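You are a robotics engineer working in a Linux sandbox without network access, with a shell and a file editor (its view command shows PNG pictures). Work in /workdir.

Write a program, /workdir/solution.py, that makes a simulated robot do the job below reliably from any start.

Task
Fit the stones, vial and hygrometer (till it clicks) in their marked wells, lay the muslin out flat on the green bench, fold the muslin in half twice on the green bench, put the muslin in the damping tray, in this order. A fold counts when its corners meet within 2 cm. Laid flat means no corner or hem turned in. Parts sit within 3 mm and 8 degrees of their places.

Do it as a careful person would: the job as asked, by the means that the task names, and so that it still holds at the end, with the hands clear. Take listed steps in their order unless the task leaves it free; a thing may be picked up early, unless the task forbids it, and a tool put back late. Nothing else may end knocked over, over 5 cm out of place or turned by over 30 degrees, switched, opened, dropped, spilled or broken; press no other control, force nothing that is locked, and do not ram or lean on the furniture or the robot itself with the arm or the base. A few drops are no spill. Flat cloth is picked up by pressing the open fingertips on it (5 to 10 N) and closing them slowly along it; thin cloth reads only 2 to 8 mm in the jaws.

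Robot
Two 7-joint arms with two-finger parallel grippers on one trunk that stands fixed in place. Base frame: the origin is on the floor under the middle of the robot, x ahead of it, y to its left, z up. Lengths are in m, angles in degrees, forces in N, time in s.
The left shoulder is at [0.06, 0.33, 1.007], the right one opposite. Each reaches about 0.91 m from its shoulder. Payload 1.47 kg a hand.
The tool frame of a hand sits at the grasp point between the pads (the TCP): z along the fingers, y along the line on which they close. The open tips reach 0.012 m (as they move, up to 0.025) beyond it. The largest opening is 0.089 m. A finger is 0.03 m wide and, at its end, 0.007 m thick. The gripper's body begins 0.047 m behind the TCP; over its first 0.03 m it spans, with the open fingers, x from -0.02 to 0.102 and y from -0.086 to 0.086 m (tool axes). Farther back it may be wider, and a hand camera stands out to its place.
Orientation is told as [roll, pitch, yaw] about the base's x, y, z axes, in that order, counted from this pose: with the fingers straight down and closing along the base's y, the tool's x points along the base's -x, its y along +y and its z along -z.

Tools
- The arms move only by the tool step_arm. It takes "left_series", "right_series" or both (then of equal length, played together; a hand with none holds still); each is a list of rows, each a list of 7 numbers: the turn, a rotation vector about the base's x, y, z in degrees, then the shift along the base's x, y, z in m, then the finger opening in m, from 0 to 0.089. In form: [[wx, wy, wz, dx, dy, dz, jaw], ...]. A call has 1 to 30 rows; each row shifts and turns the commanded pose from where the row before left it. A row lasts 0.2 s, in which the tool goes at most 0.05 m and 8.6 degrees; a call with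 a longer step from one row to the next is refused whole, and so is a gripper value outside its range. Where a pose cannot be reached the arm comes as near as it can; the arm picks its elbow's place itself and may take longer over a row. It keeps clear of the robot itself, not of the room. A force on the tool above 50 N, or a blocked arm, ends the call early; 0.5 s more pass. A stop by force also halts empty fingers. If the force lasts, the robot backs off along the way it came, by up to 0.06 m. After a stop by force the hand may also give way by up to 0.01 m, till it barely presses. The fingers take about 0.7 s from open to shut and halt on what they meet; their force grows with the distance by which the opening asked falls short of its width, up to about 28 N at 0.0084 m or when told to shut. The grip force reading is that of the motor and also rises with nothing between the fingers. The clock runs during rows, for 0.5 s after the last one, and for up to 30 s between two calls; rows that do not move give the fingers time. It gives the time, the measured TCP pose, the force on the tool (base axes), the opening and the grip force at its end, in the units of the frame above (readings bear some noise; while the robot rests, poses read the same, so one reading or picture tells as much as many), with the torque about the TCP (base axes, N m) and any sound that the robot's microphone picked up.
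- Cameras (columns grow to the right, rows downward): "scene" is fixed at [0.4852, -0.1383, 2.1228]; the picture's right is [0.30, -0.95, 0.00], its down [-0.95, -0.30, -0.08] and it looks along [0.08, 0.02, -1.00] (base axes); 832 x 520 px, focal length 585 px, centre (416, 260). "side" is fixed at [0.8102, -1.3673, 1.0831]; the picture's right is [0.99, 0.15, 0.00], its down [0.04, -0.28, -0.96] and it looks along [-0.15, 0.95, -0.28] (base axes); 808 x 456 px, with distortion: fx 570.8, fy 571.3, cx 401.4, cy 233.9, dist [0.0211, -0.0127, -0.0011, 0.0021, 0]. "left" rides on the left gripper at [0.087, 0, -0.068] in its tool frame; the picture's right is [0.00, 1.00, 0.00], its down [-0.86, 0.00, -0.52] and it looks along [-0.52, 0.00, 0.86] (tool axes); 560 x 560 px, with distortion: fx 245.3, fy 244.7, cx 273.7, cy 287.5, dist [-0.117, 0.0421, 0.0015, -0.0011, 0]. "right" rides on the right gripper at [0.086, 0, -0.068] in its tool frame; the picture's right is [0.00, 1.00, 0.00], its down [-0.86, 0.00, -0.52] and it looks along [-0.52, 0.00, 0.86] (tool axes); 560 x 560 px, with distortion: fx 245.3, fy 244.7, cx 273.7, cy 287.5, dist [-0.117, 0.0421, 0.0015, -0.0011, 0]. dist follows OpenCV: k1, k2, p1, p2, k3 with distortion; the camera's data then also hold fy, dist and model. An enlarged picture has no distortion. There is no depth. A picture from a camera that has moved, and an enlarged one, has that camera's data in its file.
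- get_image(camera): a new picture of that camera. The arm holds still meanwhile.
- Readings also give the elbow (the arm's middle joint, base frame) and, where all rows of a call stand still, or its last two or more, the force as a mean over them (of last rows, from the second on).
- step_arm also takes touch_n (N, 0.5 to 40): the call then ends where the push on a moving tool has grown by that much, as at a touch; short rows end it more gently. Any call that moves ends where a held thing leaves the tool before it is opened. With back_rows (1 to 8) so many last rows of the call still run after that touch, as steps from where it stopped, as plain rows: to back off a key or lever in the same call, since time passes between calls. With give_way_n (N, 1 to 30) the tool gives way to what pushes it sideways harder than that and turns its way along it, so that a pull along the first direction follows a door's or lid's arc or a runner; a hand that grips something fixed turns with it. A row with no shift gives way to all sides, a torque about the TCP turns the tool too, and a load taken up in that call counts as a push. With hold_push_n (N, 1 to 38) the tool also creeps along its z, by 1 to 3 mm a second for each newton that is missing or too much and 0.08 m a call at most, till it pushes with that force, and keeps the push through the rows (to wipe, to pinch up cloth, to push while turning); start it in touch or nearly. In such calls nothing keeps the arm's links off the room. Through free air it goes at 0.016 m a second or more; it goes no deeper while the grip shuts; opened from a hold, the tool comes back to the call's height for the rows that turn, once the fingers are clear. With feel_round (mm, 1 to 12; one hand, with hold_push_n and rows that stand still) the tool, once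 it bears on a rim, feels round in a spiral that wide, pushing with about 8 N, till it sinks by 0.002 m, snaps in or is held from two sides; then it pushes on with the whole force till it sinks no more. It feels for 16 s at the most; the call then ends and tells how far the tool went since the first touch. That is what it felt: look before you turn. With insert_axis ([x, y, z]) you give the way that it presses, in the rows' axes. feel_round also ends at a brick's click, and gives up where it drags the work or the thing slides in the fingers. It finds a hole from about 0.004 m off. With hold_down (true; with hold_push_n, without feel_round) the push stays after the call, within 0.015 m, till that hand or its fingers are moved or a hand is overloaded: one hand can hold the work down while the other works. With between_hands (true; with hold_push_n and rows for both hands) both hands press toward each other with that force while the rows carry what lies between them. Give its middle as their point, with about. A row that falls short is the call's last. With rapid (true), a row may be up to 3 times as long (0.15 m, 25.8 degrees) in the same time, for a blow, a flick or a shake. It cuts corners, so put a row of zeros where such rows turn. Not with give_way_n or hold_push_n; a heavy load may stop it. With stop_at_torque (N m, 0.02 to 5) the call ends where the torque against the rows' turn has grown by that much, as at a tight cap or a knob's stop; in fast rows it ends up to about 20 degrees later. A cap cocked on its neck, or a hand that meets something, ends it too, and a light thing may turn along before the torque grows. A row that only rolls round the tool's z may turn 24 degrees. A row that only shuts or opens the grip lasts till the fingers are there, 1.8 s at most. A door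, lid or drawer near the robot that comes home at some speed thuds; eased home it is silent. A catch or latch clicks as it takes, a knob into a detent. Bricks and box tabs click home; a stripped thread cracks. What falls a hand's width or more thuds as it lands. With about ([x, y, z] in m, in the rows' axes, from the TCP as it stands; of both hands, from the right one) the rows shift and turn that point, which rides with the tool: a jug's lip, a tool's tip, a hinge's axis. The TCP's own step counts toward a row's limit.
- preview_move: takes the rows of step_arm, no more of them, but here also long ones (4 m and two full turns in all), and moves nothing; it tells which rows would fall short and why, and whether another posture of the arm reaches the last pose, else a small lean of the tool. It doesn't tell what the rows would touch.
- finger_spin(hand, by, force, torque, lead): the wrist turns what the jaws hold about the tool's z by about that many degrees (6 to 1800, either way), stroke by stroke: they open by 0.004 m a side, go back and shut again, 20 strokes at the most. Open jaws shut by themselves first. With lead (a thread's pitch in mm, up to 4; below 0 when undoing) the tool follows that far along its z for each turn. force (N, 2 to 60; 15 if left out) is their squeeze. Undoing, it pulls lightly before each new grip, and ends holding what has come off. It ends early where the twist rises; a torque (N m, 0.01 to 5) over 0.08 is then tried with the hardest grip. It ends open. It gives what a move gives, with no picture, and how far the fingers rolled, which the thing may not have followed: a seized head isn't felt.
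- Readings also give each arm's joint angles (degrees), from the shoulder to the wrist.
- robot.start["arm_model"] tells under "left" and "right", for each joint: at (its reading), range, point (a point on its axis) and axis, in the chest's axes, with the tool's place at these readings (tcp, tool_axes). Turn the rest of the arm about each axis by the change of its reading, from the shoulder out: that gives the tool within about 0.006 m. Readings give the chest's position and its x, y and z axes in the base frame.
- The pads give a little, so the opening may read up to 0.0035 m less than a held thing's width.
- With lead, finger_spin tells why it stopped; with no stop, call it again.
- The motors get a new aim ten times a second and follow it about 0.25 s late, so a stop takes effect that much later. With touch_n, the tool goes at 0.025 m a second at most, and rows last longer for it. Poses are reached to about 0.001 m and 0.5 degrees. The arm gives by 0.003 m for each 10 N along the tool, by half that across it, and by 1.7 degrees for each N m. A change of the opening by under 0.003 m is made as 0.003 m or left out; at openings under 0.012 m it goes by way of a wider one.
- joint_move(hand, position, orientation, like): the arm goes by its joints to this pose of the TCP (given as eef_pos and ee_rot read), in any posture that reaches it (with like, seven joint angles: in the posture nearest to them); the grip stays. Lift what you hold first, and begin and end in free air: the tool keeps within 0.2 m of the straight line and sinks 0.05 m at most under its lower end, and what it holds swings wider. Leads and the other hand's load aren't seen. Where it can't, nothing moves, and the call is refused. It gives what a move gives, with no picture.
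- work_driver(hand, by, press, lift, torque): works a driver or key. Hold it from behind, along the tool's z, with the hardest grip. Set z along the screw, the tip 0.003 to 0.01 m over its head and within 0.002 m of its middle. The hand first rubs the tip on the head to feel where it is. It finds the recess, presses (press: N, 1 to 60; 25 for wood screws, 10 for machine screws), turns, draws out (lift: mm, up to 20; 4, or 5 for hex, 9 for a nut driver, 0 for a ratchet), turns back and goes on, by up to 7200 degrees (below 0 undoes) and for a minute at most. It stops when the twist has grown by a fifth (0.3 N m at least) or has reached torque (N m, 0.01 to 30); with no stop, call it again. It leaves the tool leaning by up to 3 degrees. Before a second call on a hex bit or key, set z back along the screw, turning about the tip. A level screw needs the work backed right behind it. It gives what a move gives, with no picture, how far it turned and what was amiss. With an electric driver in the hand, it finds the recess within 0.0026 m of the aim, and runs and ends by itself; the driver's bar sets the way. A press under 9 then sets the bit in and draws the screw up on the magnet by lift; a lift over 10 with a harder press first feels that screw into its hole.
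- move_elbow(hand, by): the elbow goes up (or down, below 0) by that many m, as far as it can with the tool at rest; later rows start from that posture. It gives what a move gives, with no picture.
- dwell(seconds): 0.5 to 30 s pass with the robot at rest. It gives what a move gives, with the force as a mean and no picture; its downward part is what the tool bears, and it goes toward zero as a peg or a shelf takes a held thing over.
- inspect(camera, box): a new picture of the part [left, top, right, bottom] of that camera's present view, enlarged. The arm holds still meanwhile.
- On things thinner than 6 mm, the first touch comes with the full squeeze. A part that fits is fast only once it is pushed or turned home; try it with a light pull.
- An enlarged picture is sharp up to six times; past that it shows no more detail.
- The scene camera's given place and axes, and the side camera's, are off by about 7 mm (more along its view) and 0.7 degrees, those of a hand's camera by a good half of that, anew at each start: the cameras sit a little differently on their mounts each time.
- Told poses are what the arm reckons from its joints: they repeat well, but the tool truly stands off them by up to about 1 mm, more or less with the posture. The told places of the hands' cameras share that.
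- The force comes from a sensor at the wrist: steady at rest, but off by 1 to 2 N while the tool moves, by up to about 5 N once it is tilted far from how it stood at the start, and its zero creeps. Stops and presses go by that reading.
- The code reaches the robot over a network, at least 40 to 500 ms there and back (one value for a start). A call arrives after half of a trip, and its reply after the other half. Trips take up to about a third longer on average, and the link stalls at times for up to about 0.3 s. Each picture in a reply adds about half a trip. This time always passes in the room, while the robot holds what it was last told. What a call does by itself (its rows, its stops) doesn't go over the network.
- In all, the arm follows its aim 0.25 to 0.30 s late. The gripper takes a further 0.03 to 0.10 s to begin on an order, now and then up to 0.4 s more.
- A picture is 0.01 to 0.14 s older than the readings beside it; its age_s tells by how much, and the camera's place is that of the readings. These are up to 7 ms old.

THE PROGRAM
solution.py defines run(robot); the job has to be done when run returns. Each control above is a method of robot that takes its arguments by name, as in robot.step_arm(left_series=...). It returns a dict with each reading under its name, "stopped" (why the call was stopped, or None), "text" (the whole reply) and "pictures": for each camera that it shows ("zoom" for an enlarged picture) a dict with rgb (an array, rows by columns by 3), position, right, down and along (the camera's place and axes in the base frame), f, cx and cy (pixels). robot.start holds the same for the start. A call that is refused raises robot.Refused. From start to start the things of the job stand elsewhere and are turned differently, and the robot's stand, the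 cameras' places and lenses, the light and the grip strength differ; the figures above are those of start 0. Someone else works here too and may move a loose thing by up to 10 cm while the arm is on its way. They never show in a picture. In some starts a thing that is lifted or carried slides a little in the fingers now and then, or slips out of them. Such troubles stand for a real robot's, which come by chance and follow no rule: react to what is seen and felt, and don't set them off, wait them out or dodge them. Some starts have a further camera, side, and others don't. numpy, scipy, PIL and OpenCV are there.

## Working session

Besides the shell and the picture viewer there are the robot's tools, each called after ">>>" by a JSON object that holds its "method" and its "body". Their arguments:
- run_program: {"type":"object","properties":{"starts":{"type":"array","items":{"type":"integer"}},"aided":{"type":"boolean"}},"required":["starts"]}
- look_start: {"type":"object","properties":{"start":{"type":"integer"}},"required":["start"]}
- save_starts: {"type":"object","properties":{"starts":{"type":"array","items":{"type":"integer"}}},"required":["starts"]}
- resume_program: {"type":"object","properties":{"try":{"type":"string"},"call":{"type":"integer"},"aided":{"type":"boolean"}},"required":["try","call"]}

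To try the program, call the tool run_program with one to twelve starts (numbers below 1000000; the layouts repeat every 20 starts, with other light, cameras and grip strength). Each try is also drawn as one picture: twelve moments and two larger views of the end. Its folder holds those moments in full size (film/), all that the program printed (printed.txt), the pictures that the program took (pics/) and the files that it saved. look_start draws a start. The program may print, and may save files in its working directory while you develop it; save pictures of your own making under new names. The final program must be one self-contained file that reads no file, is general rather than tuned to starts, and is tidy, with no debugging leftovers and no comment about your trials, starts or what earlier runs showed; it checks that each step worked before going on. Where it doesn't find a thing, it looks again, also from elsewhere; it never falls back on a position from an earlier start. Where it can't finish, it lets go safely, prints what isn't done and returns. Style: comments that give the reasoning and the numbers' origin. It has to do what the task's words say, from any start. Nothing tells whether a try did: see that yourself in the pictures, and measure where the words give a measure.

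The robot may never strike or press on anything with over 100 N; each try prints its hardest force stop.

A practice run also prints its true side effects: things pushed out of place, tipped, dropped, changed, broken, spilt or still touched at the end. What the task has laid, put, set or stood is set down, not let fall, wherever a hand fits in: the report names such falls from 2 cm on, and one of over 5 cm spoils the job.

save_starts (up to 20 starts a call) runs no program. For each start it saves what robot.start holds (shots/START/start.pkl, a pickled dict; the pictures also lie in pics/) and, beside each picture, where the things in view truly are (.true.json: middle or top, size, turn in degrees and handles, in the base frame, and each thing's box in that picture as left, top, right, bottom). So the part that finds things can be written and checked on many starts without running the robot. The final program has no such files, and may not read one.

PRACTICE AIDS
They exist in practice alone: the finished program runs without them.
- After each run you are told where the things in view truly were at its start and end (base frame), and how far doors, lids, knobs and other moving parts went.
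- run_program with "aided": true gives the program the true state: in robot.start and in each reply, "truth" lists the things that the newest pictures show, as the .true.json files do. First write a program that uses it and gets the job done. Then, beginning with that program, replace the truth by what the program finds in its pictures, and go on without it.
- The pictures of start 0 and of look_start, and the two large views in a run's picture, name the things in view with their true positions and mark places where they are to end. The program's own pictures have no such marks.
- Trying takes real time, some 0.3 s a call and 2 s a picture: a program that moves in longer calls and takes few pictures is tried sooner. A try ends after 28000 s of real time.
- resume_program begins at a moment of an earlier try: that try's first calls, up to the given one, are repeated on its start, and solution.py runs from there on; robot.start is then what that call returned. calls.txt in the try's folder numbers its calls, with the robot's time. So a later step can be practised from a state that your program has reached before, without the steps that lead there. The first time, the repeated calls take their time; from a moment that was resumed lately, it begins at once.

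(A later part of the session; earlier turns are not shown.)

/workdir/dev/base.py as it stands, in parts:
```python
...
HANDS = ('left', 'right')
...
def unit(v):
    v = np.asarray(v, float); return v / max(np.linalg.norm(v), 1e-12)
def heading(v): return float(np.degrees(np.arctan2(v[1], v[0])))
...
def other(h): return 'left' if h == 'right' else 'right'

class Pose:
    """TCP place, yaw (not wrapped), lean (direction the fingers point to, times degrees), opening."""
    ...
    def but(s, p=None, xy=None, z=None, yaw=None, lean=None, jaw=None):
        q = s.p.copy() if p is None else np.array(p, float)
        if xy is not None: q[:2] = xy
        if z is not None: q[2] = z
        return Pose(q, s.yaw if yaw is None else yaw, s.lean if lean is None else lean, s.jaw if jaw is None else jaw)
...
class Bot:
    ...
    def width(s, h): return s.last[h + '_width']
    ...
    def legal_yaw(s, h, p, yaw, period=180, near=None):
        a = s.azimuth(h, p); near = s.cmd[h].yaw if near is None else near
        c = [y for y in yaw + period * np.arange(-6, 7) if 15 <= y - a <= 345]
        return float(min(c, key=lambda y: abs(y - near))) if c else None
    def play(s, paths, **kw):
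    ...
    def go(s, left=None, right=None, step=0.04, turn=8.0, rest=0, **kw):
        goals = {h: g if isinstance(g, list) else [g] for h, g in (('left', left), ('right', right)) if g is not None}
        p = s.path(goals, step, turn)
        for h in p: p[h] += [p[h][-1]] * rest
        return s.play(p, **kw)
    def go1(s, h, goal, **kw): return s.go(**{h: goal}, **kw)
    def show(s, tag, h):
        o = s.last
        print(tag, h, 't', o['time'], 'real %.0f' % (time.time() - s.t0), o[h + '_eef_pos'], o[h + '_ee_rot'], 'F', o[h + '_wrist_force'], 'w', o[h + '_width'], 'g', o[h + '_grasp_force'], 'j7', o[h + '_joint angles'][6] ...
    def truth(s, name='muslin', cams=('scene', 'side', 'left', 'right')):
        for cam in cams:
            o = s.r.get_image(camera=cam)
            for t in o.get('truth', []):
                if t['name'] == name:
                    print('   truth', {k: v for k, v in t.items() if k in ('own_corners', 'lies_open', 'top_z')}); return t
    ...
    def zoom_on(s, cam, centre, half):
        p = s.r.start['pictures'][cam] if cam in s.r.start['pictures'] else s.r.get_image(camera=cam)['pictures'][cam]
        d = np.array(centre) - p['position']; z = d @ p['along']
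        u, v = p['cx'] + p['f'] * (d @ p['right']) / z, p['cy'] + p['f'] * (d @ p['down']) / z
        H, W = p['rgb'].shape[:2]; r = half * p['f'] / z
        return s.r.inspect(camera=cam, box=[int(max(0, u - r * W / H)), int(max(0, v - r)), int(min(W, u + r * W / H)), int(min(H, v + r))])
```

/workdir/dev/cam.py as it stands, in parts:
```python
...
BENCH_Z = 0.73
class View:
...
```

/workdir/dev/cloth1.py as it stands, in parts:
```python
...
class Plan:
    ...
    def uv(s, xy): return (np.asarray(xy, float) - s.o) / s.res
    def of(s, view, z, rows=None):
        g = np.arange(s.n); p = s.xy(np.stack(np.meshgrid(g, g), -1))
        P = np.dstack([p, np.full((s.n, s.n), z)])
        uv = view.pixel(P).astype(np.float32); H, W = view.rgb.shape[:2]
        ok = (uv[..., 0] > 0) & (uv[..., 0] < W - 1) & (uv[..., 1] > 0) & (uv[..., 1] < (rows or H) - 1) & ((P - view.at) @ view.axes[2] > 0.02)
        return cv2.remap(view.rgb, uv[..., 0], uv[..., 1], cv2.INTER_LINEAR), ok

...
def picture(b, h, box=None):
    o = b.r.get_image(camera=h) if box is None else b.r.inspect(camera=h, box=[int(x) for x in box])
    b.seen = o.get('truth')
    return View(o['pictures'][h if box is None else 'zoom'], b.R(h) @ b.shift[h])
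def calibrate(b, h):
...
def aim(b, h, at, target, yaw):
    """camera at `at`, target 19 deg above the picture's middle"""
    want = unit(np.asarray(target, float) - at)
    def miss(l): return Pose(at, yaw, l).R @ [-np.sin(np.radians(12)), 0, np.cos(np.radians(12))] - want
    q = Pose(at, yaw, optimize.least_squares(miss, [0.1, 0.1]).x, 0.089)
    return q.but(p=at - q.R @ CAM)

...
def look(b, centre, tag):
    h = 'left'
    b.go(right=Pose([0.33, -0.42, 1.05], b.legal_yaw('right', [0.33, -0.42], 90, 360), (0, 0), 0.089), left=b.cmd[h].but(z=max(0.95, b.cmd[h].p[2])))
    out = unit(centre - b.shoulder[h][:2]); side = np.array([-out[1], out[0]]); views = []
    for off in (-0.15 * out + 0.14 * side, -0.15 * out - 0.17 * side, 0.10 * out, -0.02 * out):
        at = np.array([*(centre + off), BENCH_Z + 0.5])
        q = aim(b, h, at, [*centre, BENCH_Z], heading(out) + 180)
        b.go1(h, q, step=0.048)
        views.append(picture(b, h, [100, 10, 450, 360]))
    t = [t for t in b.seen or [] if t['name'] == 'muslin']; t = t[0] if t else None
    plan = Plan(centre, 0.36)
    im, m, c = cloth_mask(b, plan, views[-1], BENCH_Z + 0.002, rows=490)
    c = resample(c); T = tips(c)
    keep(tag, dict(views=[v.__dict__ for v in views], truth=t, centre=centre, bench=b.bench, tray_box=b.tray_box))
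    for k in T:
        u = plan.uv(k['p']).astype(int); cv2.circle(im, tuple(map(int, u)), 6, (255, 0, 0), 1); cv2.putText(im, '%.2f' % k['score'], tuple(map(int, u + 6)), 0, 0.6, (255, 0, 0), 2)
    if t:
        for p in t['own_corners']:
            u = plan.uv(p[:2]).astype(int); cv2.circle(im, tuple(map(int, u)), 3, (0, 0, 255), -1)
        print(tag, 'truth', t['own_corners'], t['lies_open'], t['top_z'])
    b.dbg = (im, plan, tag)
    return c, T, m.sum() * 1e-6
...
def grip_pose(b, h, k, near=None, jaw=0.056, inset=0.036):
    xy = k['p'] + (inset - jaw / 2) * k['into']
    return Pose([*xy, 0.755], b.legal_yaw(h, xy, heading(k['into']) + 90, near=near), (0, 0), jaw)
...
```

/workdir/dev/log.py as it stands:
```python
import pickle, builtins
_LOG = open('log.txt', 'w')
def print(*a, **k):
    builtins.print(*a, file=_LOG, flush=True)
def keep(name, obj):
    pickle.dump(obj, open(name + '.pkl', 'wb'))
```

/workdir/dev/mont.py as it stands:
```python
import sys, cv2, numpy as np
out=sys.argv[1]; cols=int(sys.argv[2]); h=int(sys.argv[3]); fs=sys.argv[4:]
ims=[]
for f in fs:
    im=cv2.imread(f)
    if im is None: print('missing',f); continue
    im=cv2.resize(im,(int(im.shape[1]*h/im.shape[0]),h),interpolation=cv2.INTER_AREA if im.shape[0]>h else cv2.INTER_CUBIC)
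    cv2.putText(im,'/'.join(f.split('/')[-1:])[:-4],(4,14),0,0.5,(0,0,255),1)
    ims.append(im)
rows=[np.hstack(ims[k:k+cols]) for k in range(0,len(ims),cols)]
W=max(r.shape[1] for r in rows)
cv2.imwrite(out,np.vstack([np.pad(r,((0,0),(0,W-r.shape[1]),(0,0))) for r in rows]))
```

View /workdir/v/a.png

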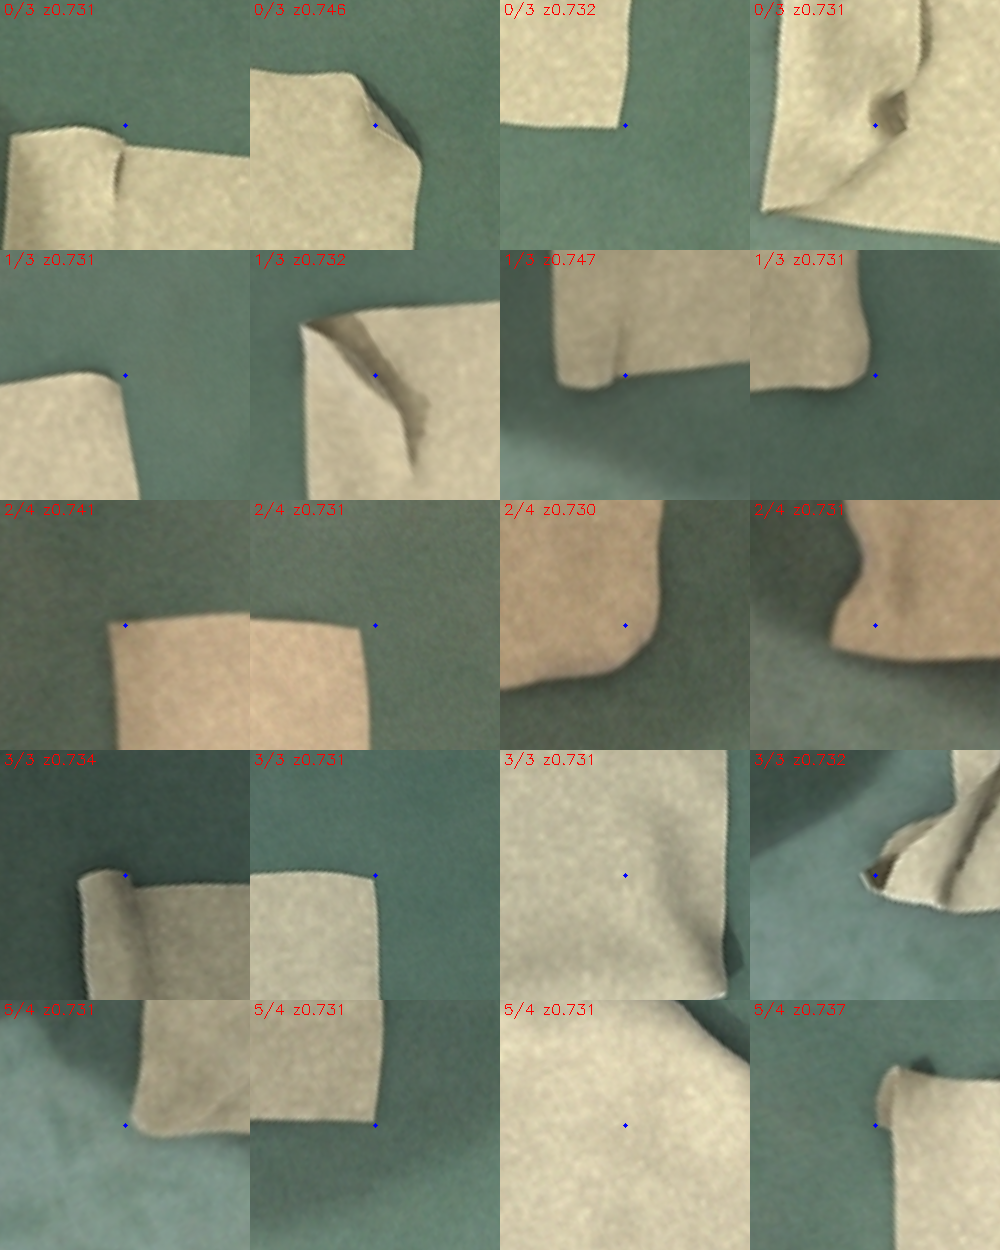

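```bash
cd /workdir; tail -2 runs/006_start2/calls.txt; cat dev/log.py dev/base.py dev/cam.py dev/cloth1.py > solution.py; cat >> solution.py <<'EOF'

def run(robot):
    b = Bot(robot)
    b.shift={h:np.zeros(3) for h in HANDS}
    b.go(left=b.cmd['left'].but(p=[0.35,0.4,1.05],lean=(0,0)))
    h='right'; n=0
    def snap(tag):
        v=picture(b,h,[190,250,370,430]); im=v.rgb[...,::-1].copy(); cv2.putText(im,tag+' w%.1f g%.0f'%(b.width(h)*1000,b.last[h+'_grasp_force']),(5,50),0,1.0,(0,0,255),2); cv2.imwrite('s%02d.png'%len(glob.glob('s??.png')),im)
    import glob
    for (i,j,s,jaw,inset,keepin) in ((1,2,0.08,0.05,0.028,False),(1,2,0.16,0.05,0.018,False),(1,0,0.10,0.05,0.028,True),(1,0,0.19,0.06,0.045,False),(1,2,0.018,0.05,0.025,True)):
        t=b.truth(); C=np.array(t['own_corners'])[:,:2]
        e=unit(C[j]-C[i]); into=np.array([-e[1],e[0]]); into*=np.sign(into@(C.mean(0)-C[i]))
        k=dict(p=C[i]+s*e,into=into)
        q=grip_pose(b,h,k,jaw=jaw,inset=inset)
        b.go1(h,[q.but(z=0.85),q.but(z=0.765)]); b.go1(h,q.but(z=0.745),step=0.004,touch_n=3)
        snap('touch')
        q=b.cmd[h]
        def at(j): return q.but(jaw=j,xy=q.p[:2]+keepin*into*(jaw-j)/2,z=b.cmd[h].p[2])
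        b.play({h:[at(jaw)]*2+[at(j) for j in np.linspace(jaw,0.018,6)[1:]]},hold_push_n=7); snap('half')
        b.play({h:[at(0.009),at(0),at(0)]},hold_push_n=7); snap('shut'); b.show('shut',h)
        q=b.cmd[h]
        b.go1(h,q.but(z=0.80),step=0.015); snap('lift'); b.show('lift',h)
        b.go1(h,q.but(z=0.762,xy=q.p[:2]-0.005*into),step=0.015)
        b.go1(h,b.cmd[h].but(jaw=0.05)); b.go1(h,b.cmd[h].but(z=0.785),step=0.015); snap('free')
        b.go1(h,b.cmd[h].but(z=0.85))
    b.truth()
EOF
```

```text
112 228.9 s step_arm
113 229.2 s inspect
```

>>> {"method": "resume_program", "body": {"try": "006_start2", "call": 113, "aided": true}}

```text
start 2: the program ran to its end; ended at 326 s after 77 calls; force stops 0; side effects: none; picture: runs/007_start2/film.png
truly, at the start (base frame, m): damping tray middle [0.374, -0.443, 0.745], turned -172.0 degrees; clay stone middle [0.414, -0.327, 0.749], turned 8.0 degrees; clay stone middle [0.423, -0.394, 0.749], turned 8.0 degrees; clay stone middle [0.432, -0.461, 0.749], turned 8.0 degrees; water vial middle [0.319, -0.45, 0.774], turned 8.0 degrees; hygrometer middle [0.306, -0.351, 0.748], turned -172.0 degrees; muslin middle [0.534, 0.27, 0.747], its own corners [[0.589, 0.259, 0.731], [0.632, 0.229, 0.74], [0.479, 0.326, 0.746], [0.42, 0.321, 0.731]], 23% lying open; green bench top [0.58, -0.18, 0.73], turned -90.0 degrees; damper top [0.368, -0.4, 0.737], turned -172.0 degrees; filter flannel middle [0.675, -0.653, 0.75], its own corners [[0.663, -0.658, 0.731], [0.598, -0.74, 0.74], [0.628, -0.741, 0.771], [0.797, -0.591, 0.731]], 26% lying open
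truly, at the end (base frame, m): damping tray middle [0.374, -0.443, 0.745], turned -172.0 degrees; clay stone middle [0.414, -0.327, 0.749], turned 8.0 degrees; clay stone middle [0.423, -0.394, 0.749], turned 8.0 degrees; clay stone middle [0.432, -0.461, 0.749], turned 8.0 degrees; water vial middle [0.319, -0.45, 0.774], turned 8.0 degrees; hygrometer middle [0.306, -0.351, 0.748], turned -172.0 degrees; muslin middle [0.495, 0.069, 0.732], its own corners [[0.354, -0.115, 0.744], [0.662, -0.081, 0.731], [0.639, 0.254, 0.731], [0.334, 0.193, 0.731]], 91% lying open; green bench top [0.58, -0.18, 0.73], turned -90.0 degrees; damper top [0.368, -0.4, 0.737], turned -172.0 degrees; cork tip stand middle [0.735, 0.075, 0.568], turned 90.0 degrees
```

```bash
cd /workdir; python3 dev/mont.py v/a.png 5 300 runs/007_start2/s??.png; grep truth runs/007_start2/log.txt
```

```text
   truth {'top_z': 0.75, 'own_corners': [[0.289, -0.057, 0.741], [0.618, -0.064, 0.731], [0.596, 0.258, 0.73], [0.305, 0.247, 0.731]], 'lies_open': 0.94}
   truth {'top_z': 0.747, 'own_corners': [[0.319, -0.074, 0.741], [0.631, -0.036, 0.731], [0.598, 0.258, 0.731], [0.319, 0.233, 0.731]], 'lies_open': 0.92}
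   truth {'top_z': 0.749, 'own_corners': [[0.333, -0.068, 0.741], [0.642, -0.037, 0.731], [0.613, 0.26, 0.731], [0.337, 0.234, 0.731]], 'lies_open': 0.9}
   truth {'top_z': 0.75, 'own_corners': [[0.345, -0.073, 0.744], [0.636, -0.036, 0.731], [0.613, 0.26, 0.731], [0.337, 0.234, 0.731]], 'lies_open': 0.87}
   truth {'top_z': 0.747, 'own_corners': [[0.366, -0.109, 0.747], [0.64, -0.055, 0.731], [0.613, 0.26, 0.731], [0.331, 0.193, 0.731]], 'lies_open': 0.88}
   truth {'top_z': 0.748, 'own_corners': [[0.354, -0.115, 0.744], [0.662, -0.081, 0.731], [0.639, 0.254, 0.731], [0.334, 0.193, 0.731]], 'lies_open': 0.91}
```

View /workdir/v/a.png

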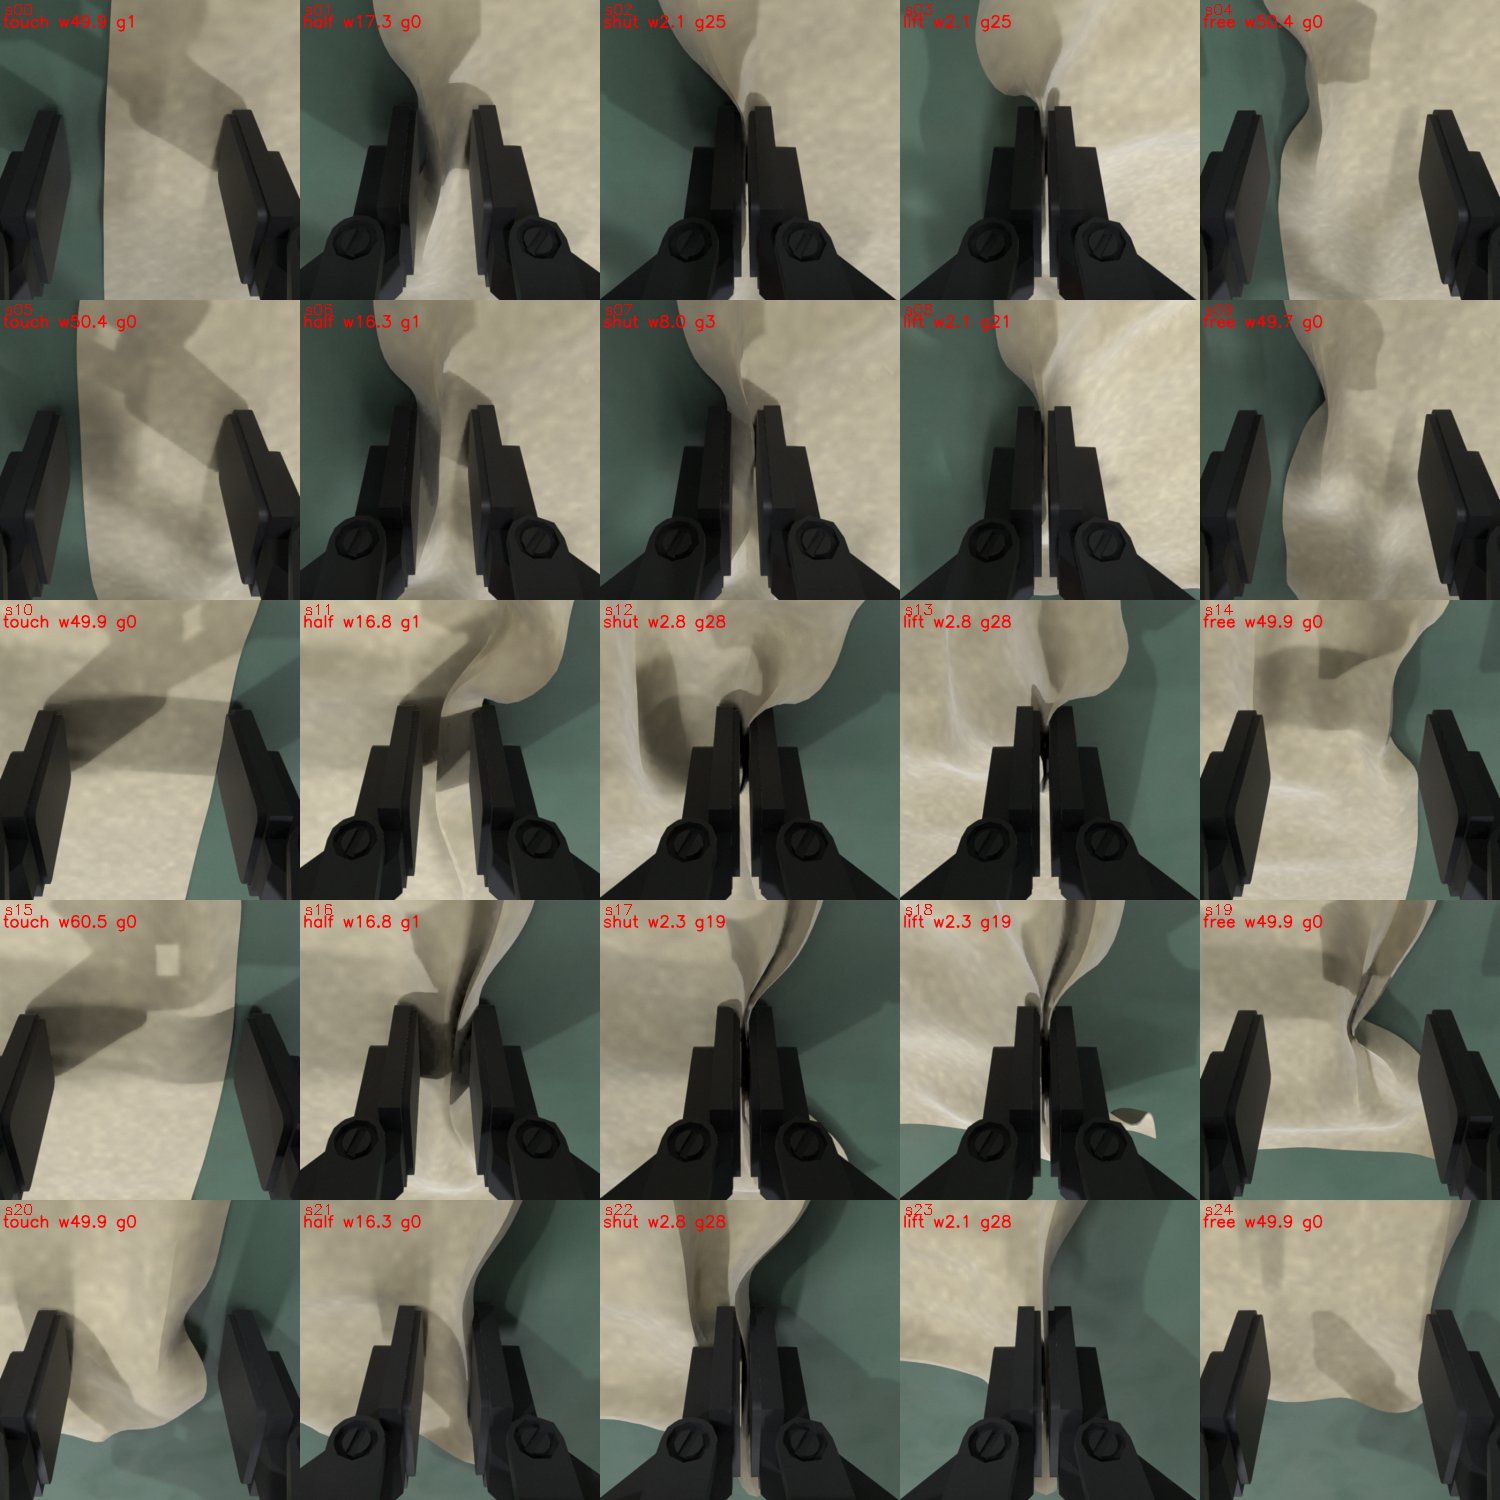

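```bash
cd /workdir; cat >> dev/cloth1.py <<'EOF'

def scene_plan(b, tag, centre=(0.47, 0.1), half=0.26):
    o = b.zoom_on('scene', [*centre, 0.73], half + 0.03)
    t = [t for t in o.get('truth', []) if t['name'] == 'muslin']
    t = t[0] if t else b.truth()
    im, _ = Plan(centre, half).of(View(o['pictures']['zoom']), 0.732)
    cv2.imwrite(tag + '.png', im[..., ::-1]); print(tag, t['own_corners'], t['lies_open'], t['top_z'])
    return t
def hand_plan(b, tag, centre=(0.47, 0.1), half=0.26, H=0.45):
    h = 'left'; centre = np.array(centre)
    b.go(right=Pose([0.33, -0.38, 0.98], b.legal_yaw('right', [0.33, -0.42], 90, 360), (0, 0), b.cmd['right'].jaw), left=b.cmd[h].but(z=max(0.9, b.cmd[h].p[2])), step=0.048)
    out = unit(centre - b.shoulder[h][:2])
    b.go1(h, aim(b, h, np.array([*centre, BENCH_Z + H]), [*centre, BENCH_Z], heading(out) + 180), step=0.048)
    v = picture(b, h, [100, 10, 450, 360])
    t = [t for t in b.seen if t['name'] == 'muslin'][0]
    pl = Plan(centre, half); im, _ = pl.of(v, 0.732)
    for p in t['own_corners']: cv2.circle(im, tuple(map(int, pl.uv(p[:2]))), 2, (0, 0, 255), -1)
    cv2.putText(im, '%.2f ' % t['lies_open'] + ' '.join('%d' % round(1000 * (p[2] - 0.731)) for p in t['own_corners']), (5, 2 * int(half * 1000) - 8), 0, 0.7, (255, 255, 0), 2)
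    cv2.imwrite(tag + '.png', im[..., ::-1]); print(tag, t['own_corners'], t['lies_open'], t['top_z'])
    return t
def wipe(b, h, start, end, hold_at, push=2.5, hold=10):
    o = other(h); d = unit(end - start)
    q = Pose([*start, 0.765], b.legal_yaw(h, start, heading(d) + 90), (0, 0), 0.0)
    k = Pose([*hold_at, 0.765], b.legal_yaw(o, hold_at, heading(d) + 90), (0, 0), 0.0)
    b.go(**{h: [q.but(z=0.88), q], o: [k.but(z=0.88), k]}, step=0.048)
    b.go1(o, k.but(z=0.745), step=0.004, touch_n=3)
    b.play({o: [b.cmd[o]] * 4}, hold_push_n=hold, hold_down=True); b.show('hold', o)
    b.go1(h, q.but(z=0.745), step=0.004, touch_n=2)
    b.go1(h, b.cmd[h].but(xy=end), step=0.008, hold_push_n=push); b.show('wiped', h); b.show('hold', o)
    b.go(**{x: b.cmd[x].but(z=0.82) for x in HANDS})
EOF
cat dev/log.py dev/base.py dev/cam.py dev/cloth1.py > solution.py; cat >> solution.py <<'EOF'

def run(robot):
    b = Bot(robot)
    b.shift={h:np.zeros(3) for h in HANDS}
    t=hand_plan(b,'s0'); C=np.array(t['own_corners'])[:,:2]; mid=C.mean(0)
    h='right'; d=unit(C[0]-mid); xy=C[0]-0.008*d
    q=Pose([*xy,0.78],b.legal_yaw(h,xy,heading(d)+90),(0,0),0.0)
    b.go1(h,[q.but(z=0.9),q]); b.go1(h,q.but(z=0.745),step=0.004,touch_n=5); b.play({h:[b.cmd[h]]*4},hold_push_n=8); b.go1(h,q.but(z=0.85))
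    t=hand_plan(b,'s1')
    for n,(i,h,push) in enumerate(((0,'right',2.5),(3,'left',2.5),(2,'left',2.5),(1,'right',1.5))):
        C=np.array(t['own_corners'])[:,:2]; mid=C.mean(0); d=unit(C[i]-mid)
        wipe(b,h,C[i]-0.07*d,C[i]+0.03*d,mid-0.12*d,push=push)
        t=hand_plan(b,'s%d'%(n+2))
EOF
```

```text
(no output)
```

>>> {"method": "resume_program", "body": {"try": "006_start2", "call": 113, "aided": true}}

```text
start 2: the program ran to its end; ended at 325 s after 46 calls; force stops 0; side effects: none; picture: runs/008_start2/film.png
truly, at the start (base frame, m): damping tray middle [0.374, -0.443, 0.745], turned -172.0 degrees; clay stone middle [0.414, -0.327, 0.749], turned 8.0 degrees; clay stone middle [0.423, -0.394, 0.749], turned 8.0 degrees; clay stone middle [0.432, -0.461, 0.749], turned 8.0 degrees; water vial middle [0.319, -0.45, 0.774], turned 8.0 degrees; hygrometer middle [0.306, -0.351, 0.748], turned -172.0 degrees; muslin middle [0.534, 0.27, 0.747], its own corners [[0.589, 0.259, 0.731], [0.632, 0.229, 0.74], [0.479, 0.326, 0.746], [0.42, 0.321, 0.731]], 23% lying open; green bench top [0.58, -0.18, 0.73], turned -90.0 degrees; damper top [0.368, -0.4, 0.737], turned -172.0 degrees; filter flannel middle [0.675, -0.653, 0.75], its own corners [[0.663, -0.658, 0.731], [0.598, -0.74, 0.74], [0.628, -0.741, 0.771], [0.797, -0.591, 0.731]], 26% lying open
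truly, at the end (base frame, m): damping tray middle [0.374, -0.443, 0.745], turned -172.0 degrees; clay stone middle [0.414, -0.327, 0.749], turned 8.0 degrees; clay stone middle [0.423, -0.394, 0.749], turned 8.0 degrees; clay stone middle [0.432, -0.461, 0.749], turned 8.0 degrees; water vial middle [0.319, -0.45, 0.774], turned 8.0 degrees; hygrometer middle [0.306, -0.351, 0.748], turned -172.0 degrees; muslin middle [0.478, 0.121, 0.731], its own corners [[0.321, -0.038, 0.742], [0.639, -0.058, 0.731], [0.637, 0.288, 0.731], [0.33, 0.262, 0.731]], 89% lying open; green bench top [0.58, -0.18, 0.73], turned -90.0 degrees; damper top [0.368, -0.4, 0.737], turned -172.0 degrees
```

```bash
cd /workdir; python3 dev/mont.py v/a.png 3 480 runs/008_start2/s?.png; cut -c1-160 runs/008_start2/log.txt
```

```text
s0 [[0.289, -0.057, 0.741], [0.618, -0.064, 0.731], [0.596, 0.258, 0.73], [0.305, 0.247, 0.731]] 0.94 0.75
s1 [[0.289, -0.057, 0.741], [0.618, -0.064, 0.731], [0.596, 0.258, 0.73], [0.305, 0.247, 0.731]] 0.94 0.75
hold left t 251.3 real 32 [0.5402, 0.1762, 0.7553] [-0.2, 0.3, 133.2] F [-1.7, 1.4, 10.2] w 0.0 g 22.6 j7 10.5
wiped right t 256.2 real 46 [0.2669, -0.0774, 0.7555] [-0.2, 0.0, 133.0] F [1.7, 1.9, 2.7] w 0.0 g 22.7 j7 56.5
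hold left t 256.2 real 46 [0.5402, 0.1758, 0.7553] [-0.2, 0.3, 133.2] F [-1.6, 1.0, 9.6] w 0.0 g 22.7 j7 10.5
s2 [[0.281, -0.068, 0.74], [0.596, -0.066, 0.731], [0.596, 0.258, 0.731], [0.306, 0.224, 0.731]] 0.87 0.75
hold right t 270.3 real 65 [0.5309, 0.0035, 0.7553] [0.2, 0.3, -134.8] F [-0.9, -0.6, 9.9] w 0.0 g 22.7 j7 21.4
   off left [ 0.0111 -0.0105  0.0001]
wiped left t 275.4 real 79 [0.2958, 0.2346, 0.7552] [0.4, 0.1, -135.1] F [2.9, -2.9, 2.7] w 0.0 g 22.9 j7 105.7
hold right t 275.4 real 79 [0.5306, 0.0042, 0.7556] [0.1, 0.4, -134.7] F [-1.2, 0.7, 9.8] w 0.0 g 22.4 j7 21.4
s3 [[0.263, -0.028, 0.741], [0.579, -0.033, 0.731], [0.574, 0.283, 0.731], [0.267, 0.256, 0.731]] 0.86 0.748
hold right t 291.7 real 99 [0.3398, 0.0328, 0.7554] [-0.4, -0.1, 137.0] F [-0.8, -0.3, 9.7] w 0.0 g 22.8 j7 82.0
wiped left t 296.7 real 114 [0.5935, 0.3038, 0.7552] [-0.1, 0.0, 137.0] F [-1.8, -2.0, 3.4] w 0.0 g 23.0 j7 0.6
hold right t 296.7 real 114 [0.34, 0.033, 0.7554] [-0.4, -0.1, 137.0] F [-0.2, 0.1, 9.4] w 0.0 g 22.4 j7 82.0
s4 [[0.265, -0.016, 0.74], [0.592, 0.0, 0.731], [0.614, 0.329, 0.731], [0.314, 0.276, 0.731]] 0.86 0.747
hold left t 311.4 real 142 [0.3641, 0.2322, 0.7554] [0.0, 0.0, -135.5] F [0.4, -0.6, 5.4] w 0.0 g 20.6 j7 90.7
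wiped right t 316.2 real 164 [0.6116, -0.0206, 0.7553] [-0.1, 0.1, -135.3] F [-2.1, 2.4, 2.1] w 0.0 g 22.7 j7 -34.4
hold left t 316.2 real 164 [0.3651, 0.2318, 0.7553] [0.1, 0.0, -135.5] F [-0.8, -1.0, 11.4] w 0.0 g 20.8 j7 90.5
s5 [[0.321, -0.038, 0.742], [0.639, -0.058, 0.731], [0.637, 0.288, 0.731], [0.33, 0.262, 0.731]] 0.89 0.747
```

View /workdir/v/a.png

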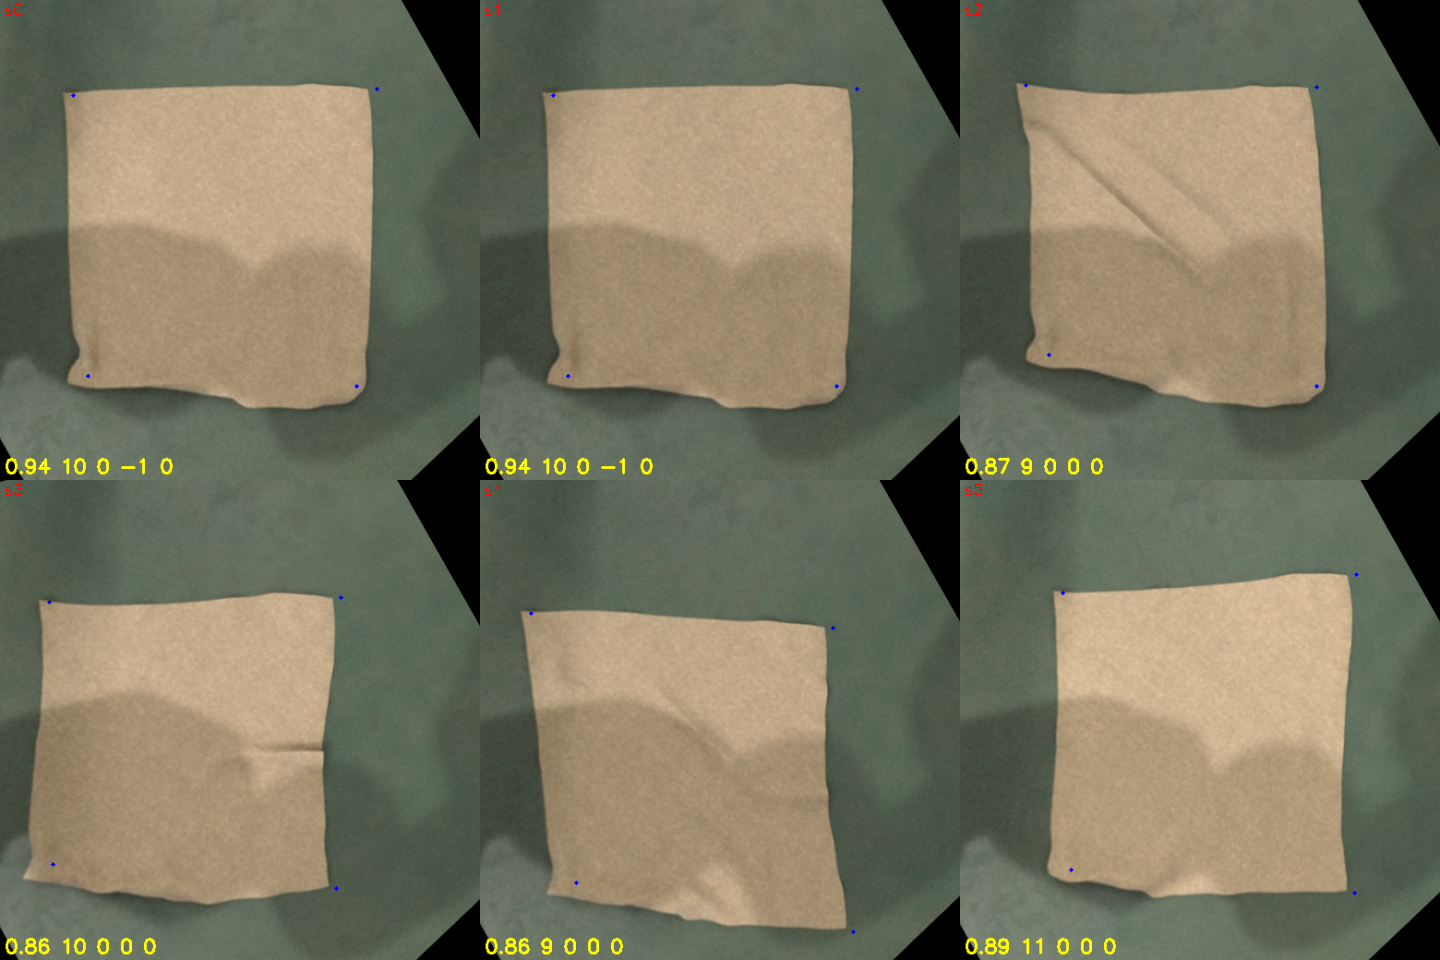

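```bash
cd /workdir; ls; ls dev runs; cat dev/log.py; cat dev/base.py
```

```text
dev
pics
runs
shots
solution.py
start0
v
dev:
base.py
cam.py
cloth1.py
log.py
mont.py
t1.py
t2.py
t3.py

runs:
002_start0
003_start0
004_start0
005_start1
005_start10
005_start11
005_start15
005_start7
005_start8
006_start0
006_start1
006_start2
006_start3
006_start4
006_start5
006_start6
006_start7
007_start2
008_start2
import pickle, builtins
_LOG = open('log.txt', 'w')
def print(*a, **k):
    builtins.print(*a, file=_LOG, flush=True)
def keep(name, obj):
    pickle.dump(obj, open(name + '.pkl', 'wb'))
import numpy as np, cv2, time
from scipy.spatial.transform import Rotation as Rot

HANDS = ('left', 'right')
DOWN = np.diag([-1.0, 1.0, -1.0])
def unit(v):
    v = np.asarray(v, float); return v / max(np.linalg.norm(v), 1e-12)
def heading(v): return float(np.degrees(np.arctan2(v[1], v[0])))
def toward(deg): return np.array([np.cos(np.radians(deg)), np.sin(np.radians(deg))])
def wrap(a): return (a + 180.0) % 360.0 - 180.0
def other(h): return 'left' if h == 'right' else 'right'

class Pose:
    """TCP place, yaw (not wrapped), lean (direction the fingers point to, times degrees), opening."""
    def __init__(s, p, yaw, lean=(0, 0), jaw=0.0):
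        s.p, s.yaw, s.lean, s.jaw = np.array(p, float), float(yaw), np.array(lean, float), float(jaw)
    def but(s, p=None, xy=None, z=None, yaw=None, lean=None, jaw=None):
        q = s.p.copy() if p is None else np.array(p, float)
        if xy is not None: q[:2] = xy
        if z is not None: q[2] = z
        return Pose(q, s.yaw if yaw is None else yaw, s.lean if lean is None else lean, s.jaw if jaw is None else jaw)
    def mix(s, o, t):
        return Pose(s.p + t * (o.p - s.p), s.yaw + t * (o.yaw - s.yaw), s.lean + t * (o.lean - s.lean), s.jaw + t * (o.jaw - s.jaw))
    @property
    def R(s):
        return (Rot.from_rotvec([s.lean[1], -s.lean[0], 0], degrees=True) * Rot.from_euler('z', s.yaw, degrees=True)).as_matrix() @ DOWN

def pose_from(p, R, near_yaw, jaw):
    z = R[:, 2]
    lean = unit(z[:2]) * np.degrees(np.arctan2(np.linalg.norm(z[:2]), -z[2]))
    flat = Rot.from_rotvec([-lean[1], lean[0], 0], degrees=True).as_matrix() @ R @ DOWN
    return Pose(p, near_yaw + wrap(heading(flat[:, 0]) - near_yaw), lean, jaw)

class Bot:
    def __init__(s, robot):
        s.r = robot; s.last = robot.start; s.t0 = time.time()
        s.shoulder = {'left': np.array([0.06, 0.33, 1.007]), 'right': np.array([0.06, -0.33, 1.007])}
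        s.cmd = {}
        for h in HANDS:
            j7 = s.last[h + '_joint angles'][6]
            guess = s.azimuth(h, s.last[h + '_eef_pos']) + 180 + (j7 if h == 'left' else -j7)
            w = s.last[h + '_width']
            s.cmd[h] = pose_from(s.last[h + '_eef_pos'], s.R(h), guess, w if w > 0.01 else 0.0)
    def azimuth(s, h, p): return heading(np.asarray(p)[:2] - s.shoulder[h][:2])
    def R(s, h): return Rot.from_euler('xyz', s.last[h + '_ee_rot'], degrees=True).as_matrix() @ DOWN
    def read(s, h): return pose_from(s.last[h + '_eef_pos'], s.R(h), s.cmd[h].yaw, s.cmd[h].jaw)
    def width(s, h): return s.last[h + '_width']
    def call(s, name, **k):
        o = getattr(s.r, name)(**k)
        if 'left_eef_pos' in o: s.last = o
        return o
    def legal_yaw(s, h, p, yaw, period=180, near=None):
        a = s.azimuth(h, p); near = s.cmd[h].yaw if near is None else near
        c = [y for y in yaw + period * np.arange(-6, 7) if 15 <= y - a <= 345]
        return float(min(c, key=lambda y: abs(y - near))) if c else None
    def play(s, paths, **kw):
        n = len(next(iter(paths.values()))); stopped = None
        for k in range(0, n, 30):
            series = {}
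            for h, path in paths.items():
                rows, a = [], s.cmd[h]
                for q in path[k:k + 30]:
                    w = Rot.from_matrix(q.R @ a.R.T).as_rotvec(degrees=True)
                    rows.append([*map(float, w), *map(float, q.p - a.p), float(np.clip(q.jaw, 0, 0.089))]); a = q
                series[h + '_series'] = rows; s.cmd[h] = a
            o = s.call('step_arm', **series, **kw); stopped = o['stopped']
            for h in paths:
                m = s.read(h)
                if stopped or np.linalg.norm(m.p - s.cmd[h].p) > 0.008: 
                    if not stopped: print('   off', h, (m.p - s.cmd[h].p).round(4))
                    s.cmd[h] = m
                elif 'hold_push_n' in kw: s.cmd[h].p[2] = m.p[2] - 0.0003 * kw['hold_push_n']
            if stopped:
                if 'touch_n' not in kw: print('   STOP', stopped)
                break
        return stopped
    def path(s, goals, step=0.04, turn=8.0, ease=True):
        """goals: hand -> list of poses (same count)"""
        out = {h: [] for h in goals}; at = {h: s.cmd[h] for h in goals}
        for k in range(len(next(iter(goals.values())))):
            n = 1
            for h in goals:
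                a, b = at[h], goals[h][k]
                n = max(n, np.linalg.norm(b.p - a.p) / step, (abs(b.yaw - a.yaw) + np.linalg.norm(b.lean - a.lean)) / turn)
            n = int(np.ceil(n - 1e-9))
            for h in goals:
                out[h] += [at[h].mix(goals[h][k], (i + 1) / n) for i in range(n)]; at[h] = goals[h][k]
        return out
    def go(s, left=None, right=None, step=0.04, turn=8.0, rest=0, **kw):
        goals = {h: g if isinstance(g, list) else [g] for h, g in (('left', left), ('right', right)) if g is not None}
        p = s.path(goals, step, turn)
        for h in p: p[h] += [p[h][-1]] * rest
        return s.play(p, **kw)
    def go1(s, h, goal, **kw): return s.go(**{h: goal}, **kw)
    def show(s, tag, h):
        o = s.last
        print(tag, h, 't', o['time'], 'real %.0f' % (time.time() - s.t0), o[h + '_eef_pos'], o[h + '_ee_rot'], 'F', o[h + '_wrist_force'], 'w', o[h + '_width'], 'g', o[h + '_grasp_force'], 'j7', o[h + '_joint angles'][6])
    def truth(s, name='muslin', cams=('scene', 'side', 'left', 'right')):
        for cam in cams:
            o = s.r.get_image(camera=cam)
            for t in o.get('truth', []):
                if t['name'] == name:
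                    print('   truth', {k: v for k, v in t.items() if k in ('own_corners', 'lies_open', 'top_z')}); return t
    def pinch(s, h, xy, yaw, jaw=0.06, push=8, z0=0.83, n=10):
        q = Pose([*xy, z0], s.legal_yaw(h, xy, yaw), (0, 0), jaw)
        s.go1(h, [q, q.but(z=0.772)])
        s.go1(h, q.but(z=0.745), step=0.004, touch_n=4); s.show('touch', h)
        q = s.cmd[h]
        s.play({h: [q] * 2 + [q.but(jaw=j) for j in np.linspace(jaw, 0, n + 1)[1:]] + [q.but(jaw=0)] * 2}, hold_push_n=push); s.show('pinched', h)
    def zoom_on(s, cam, centre, half):
        p = s.r.start['pictures'][cam] if cam in s.r.start['pictures'] else s.r.get_image(camera=cam)['pictures'][cam]
        d = np.array(centre) - p['position']; z = d @ p['along']
        u, v = p['cx'] + p['f'] * (d @ p['right']) / z, p['cy'] + p['f'] * (d @ p['down']) / z
        H, W = p['rgb'].shape[:2]; r = half * p['f'] / z
        return s.r.inspect(camera=cam, box=[int(max(0, u - r * W / H)), int(max(0, v - r)), int(min(W, u + r * W / H)), int(min(H, v + r))])
```

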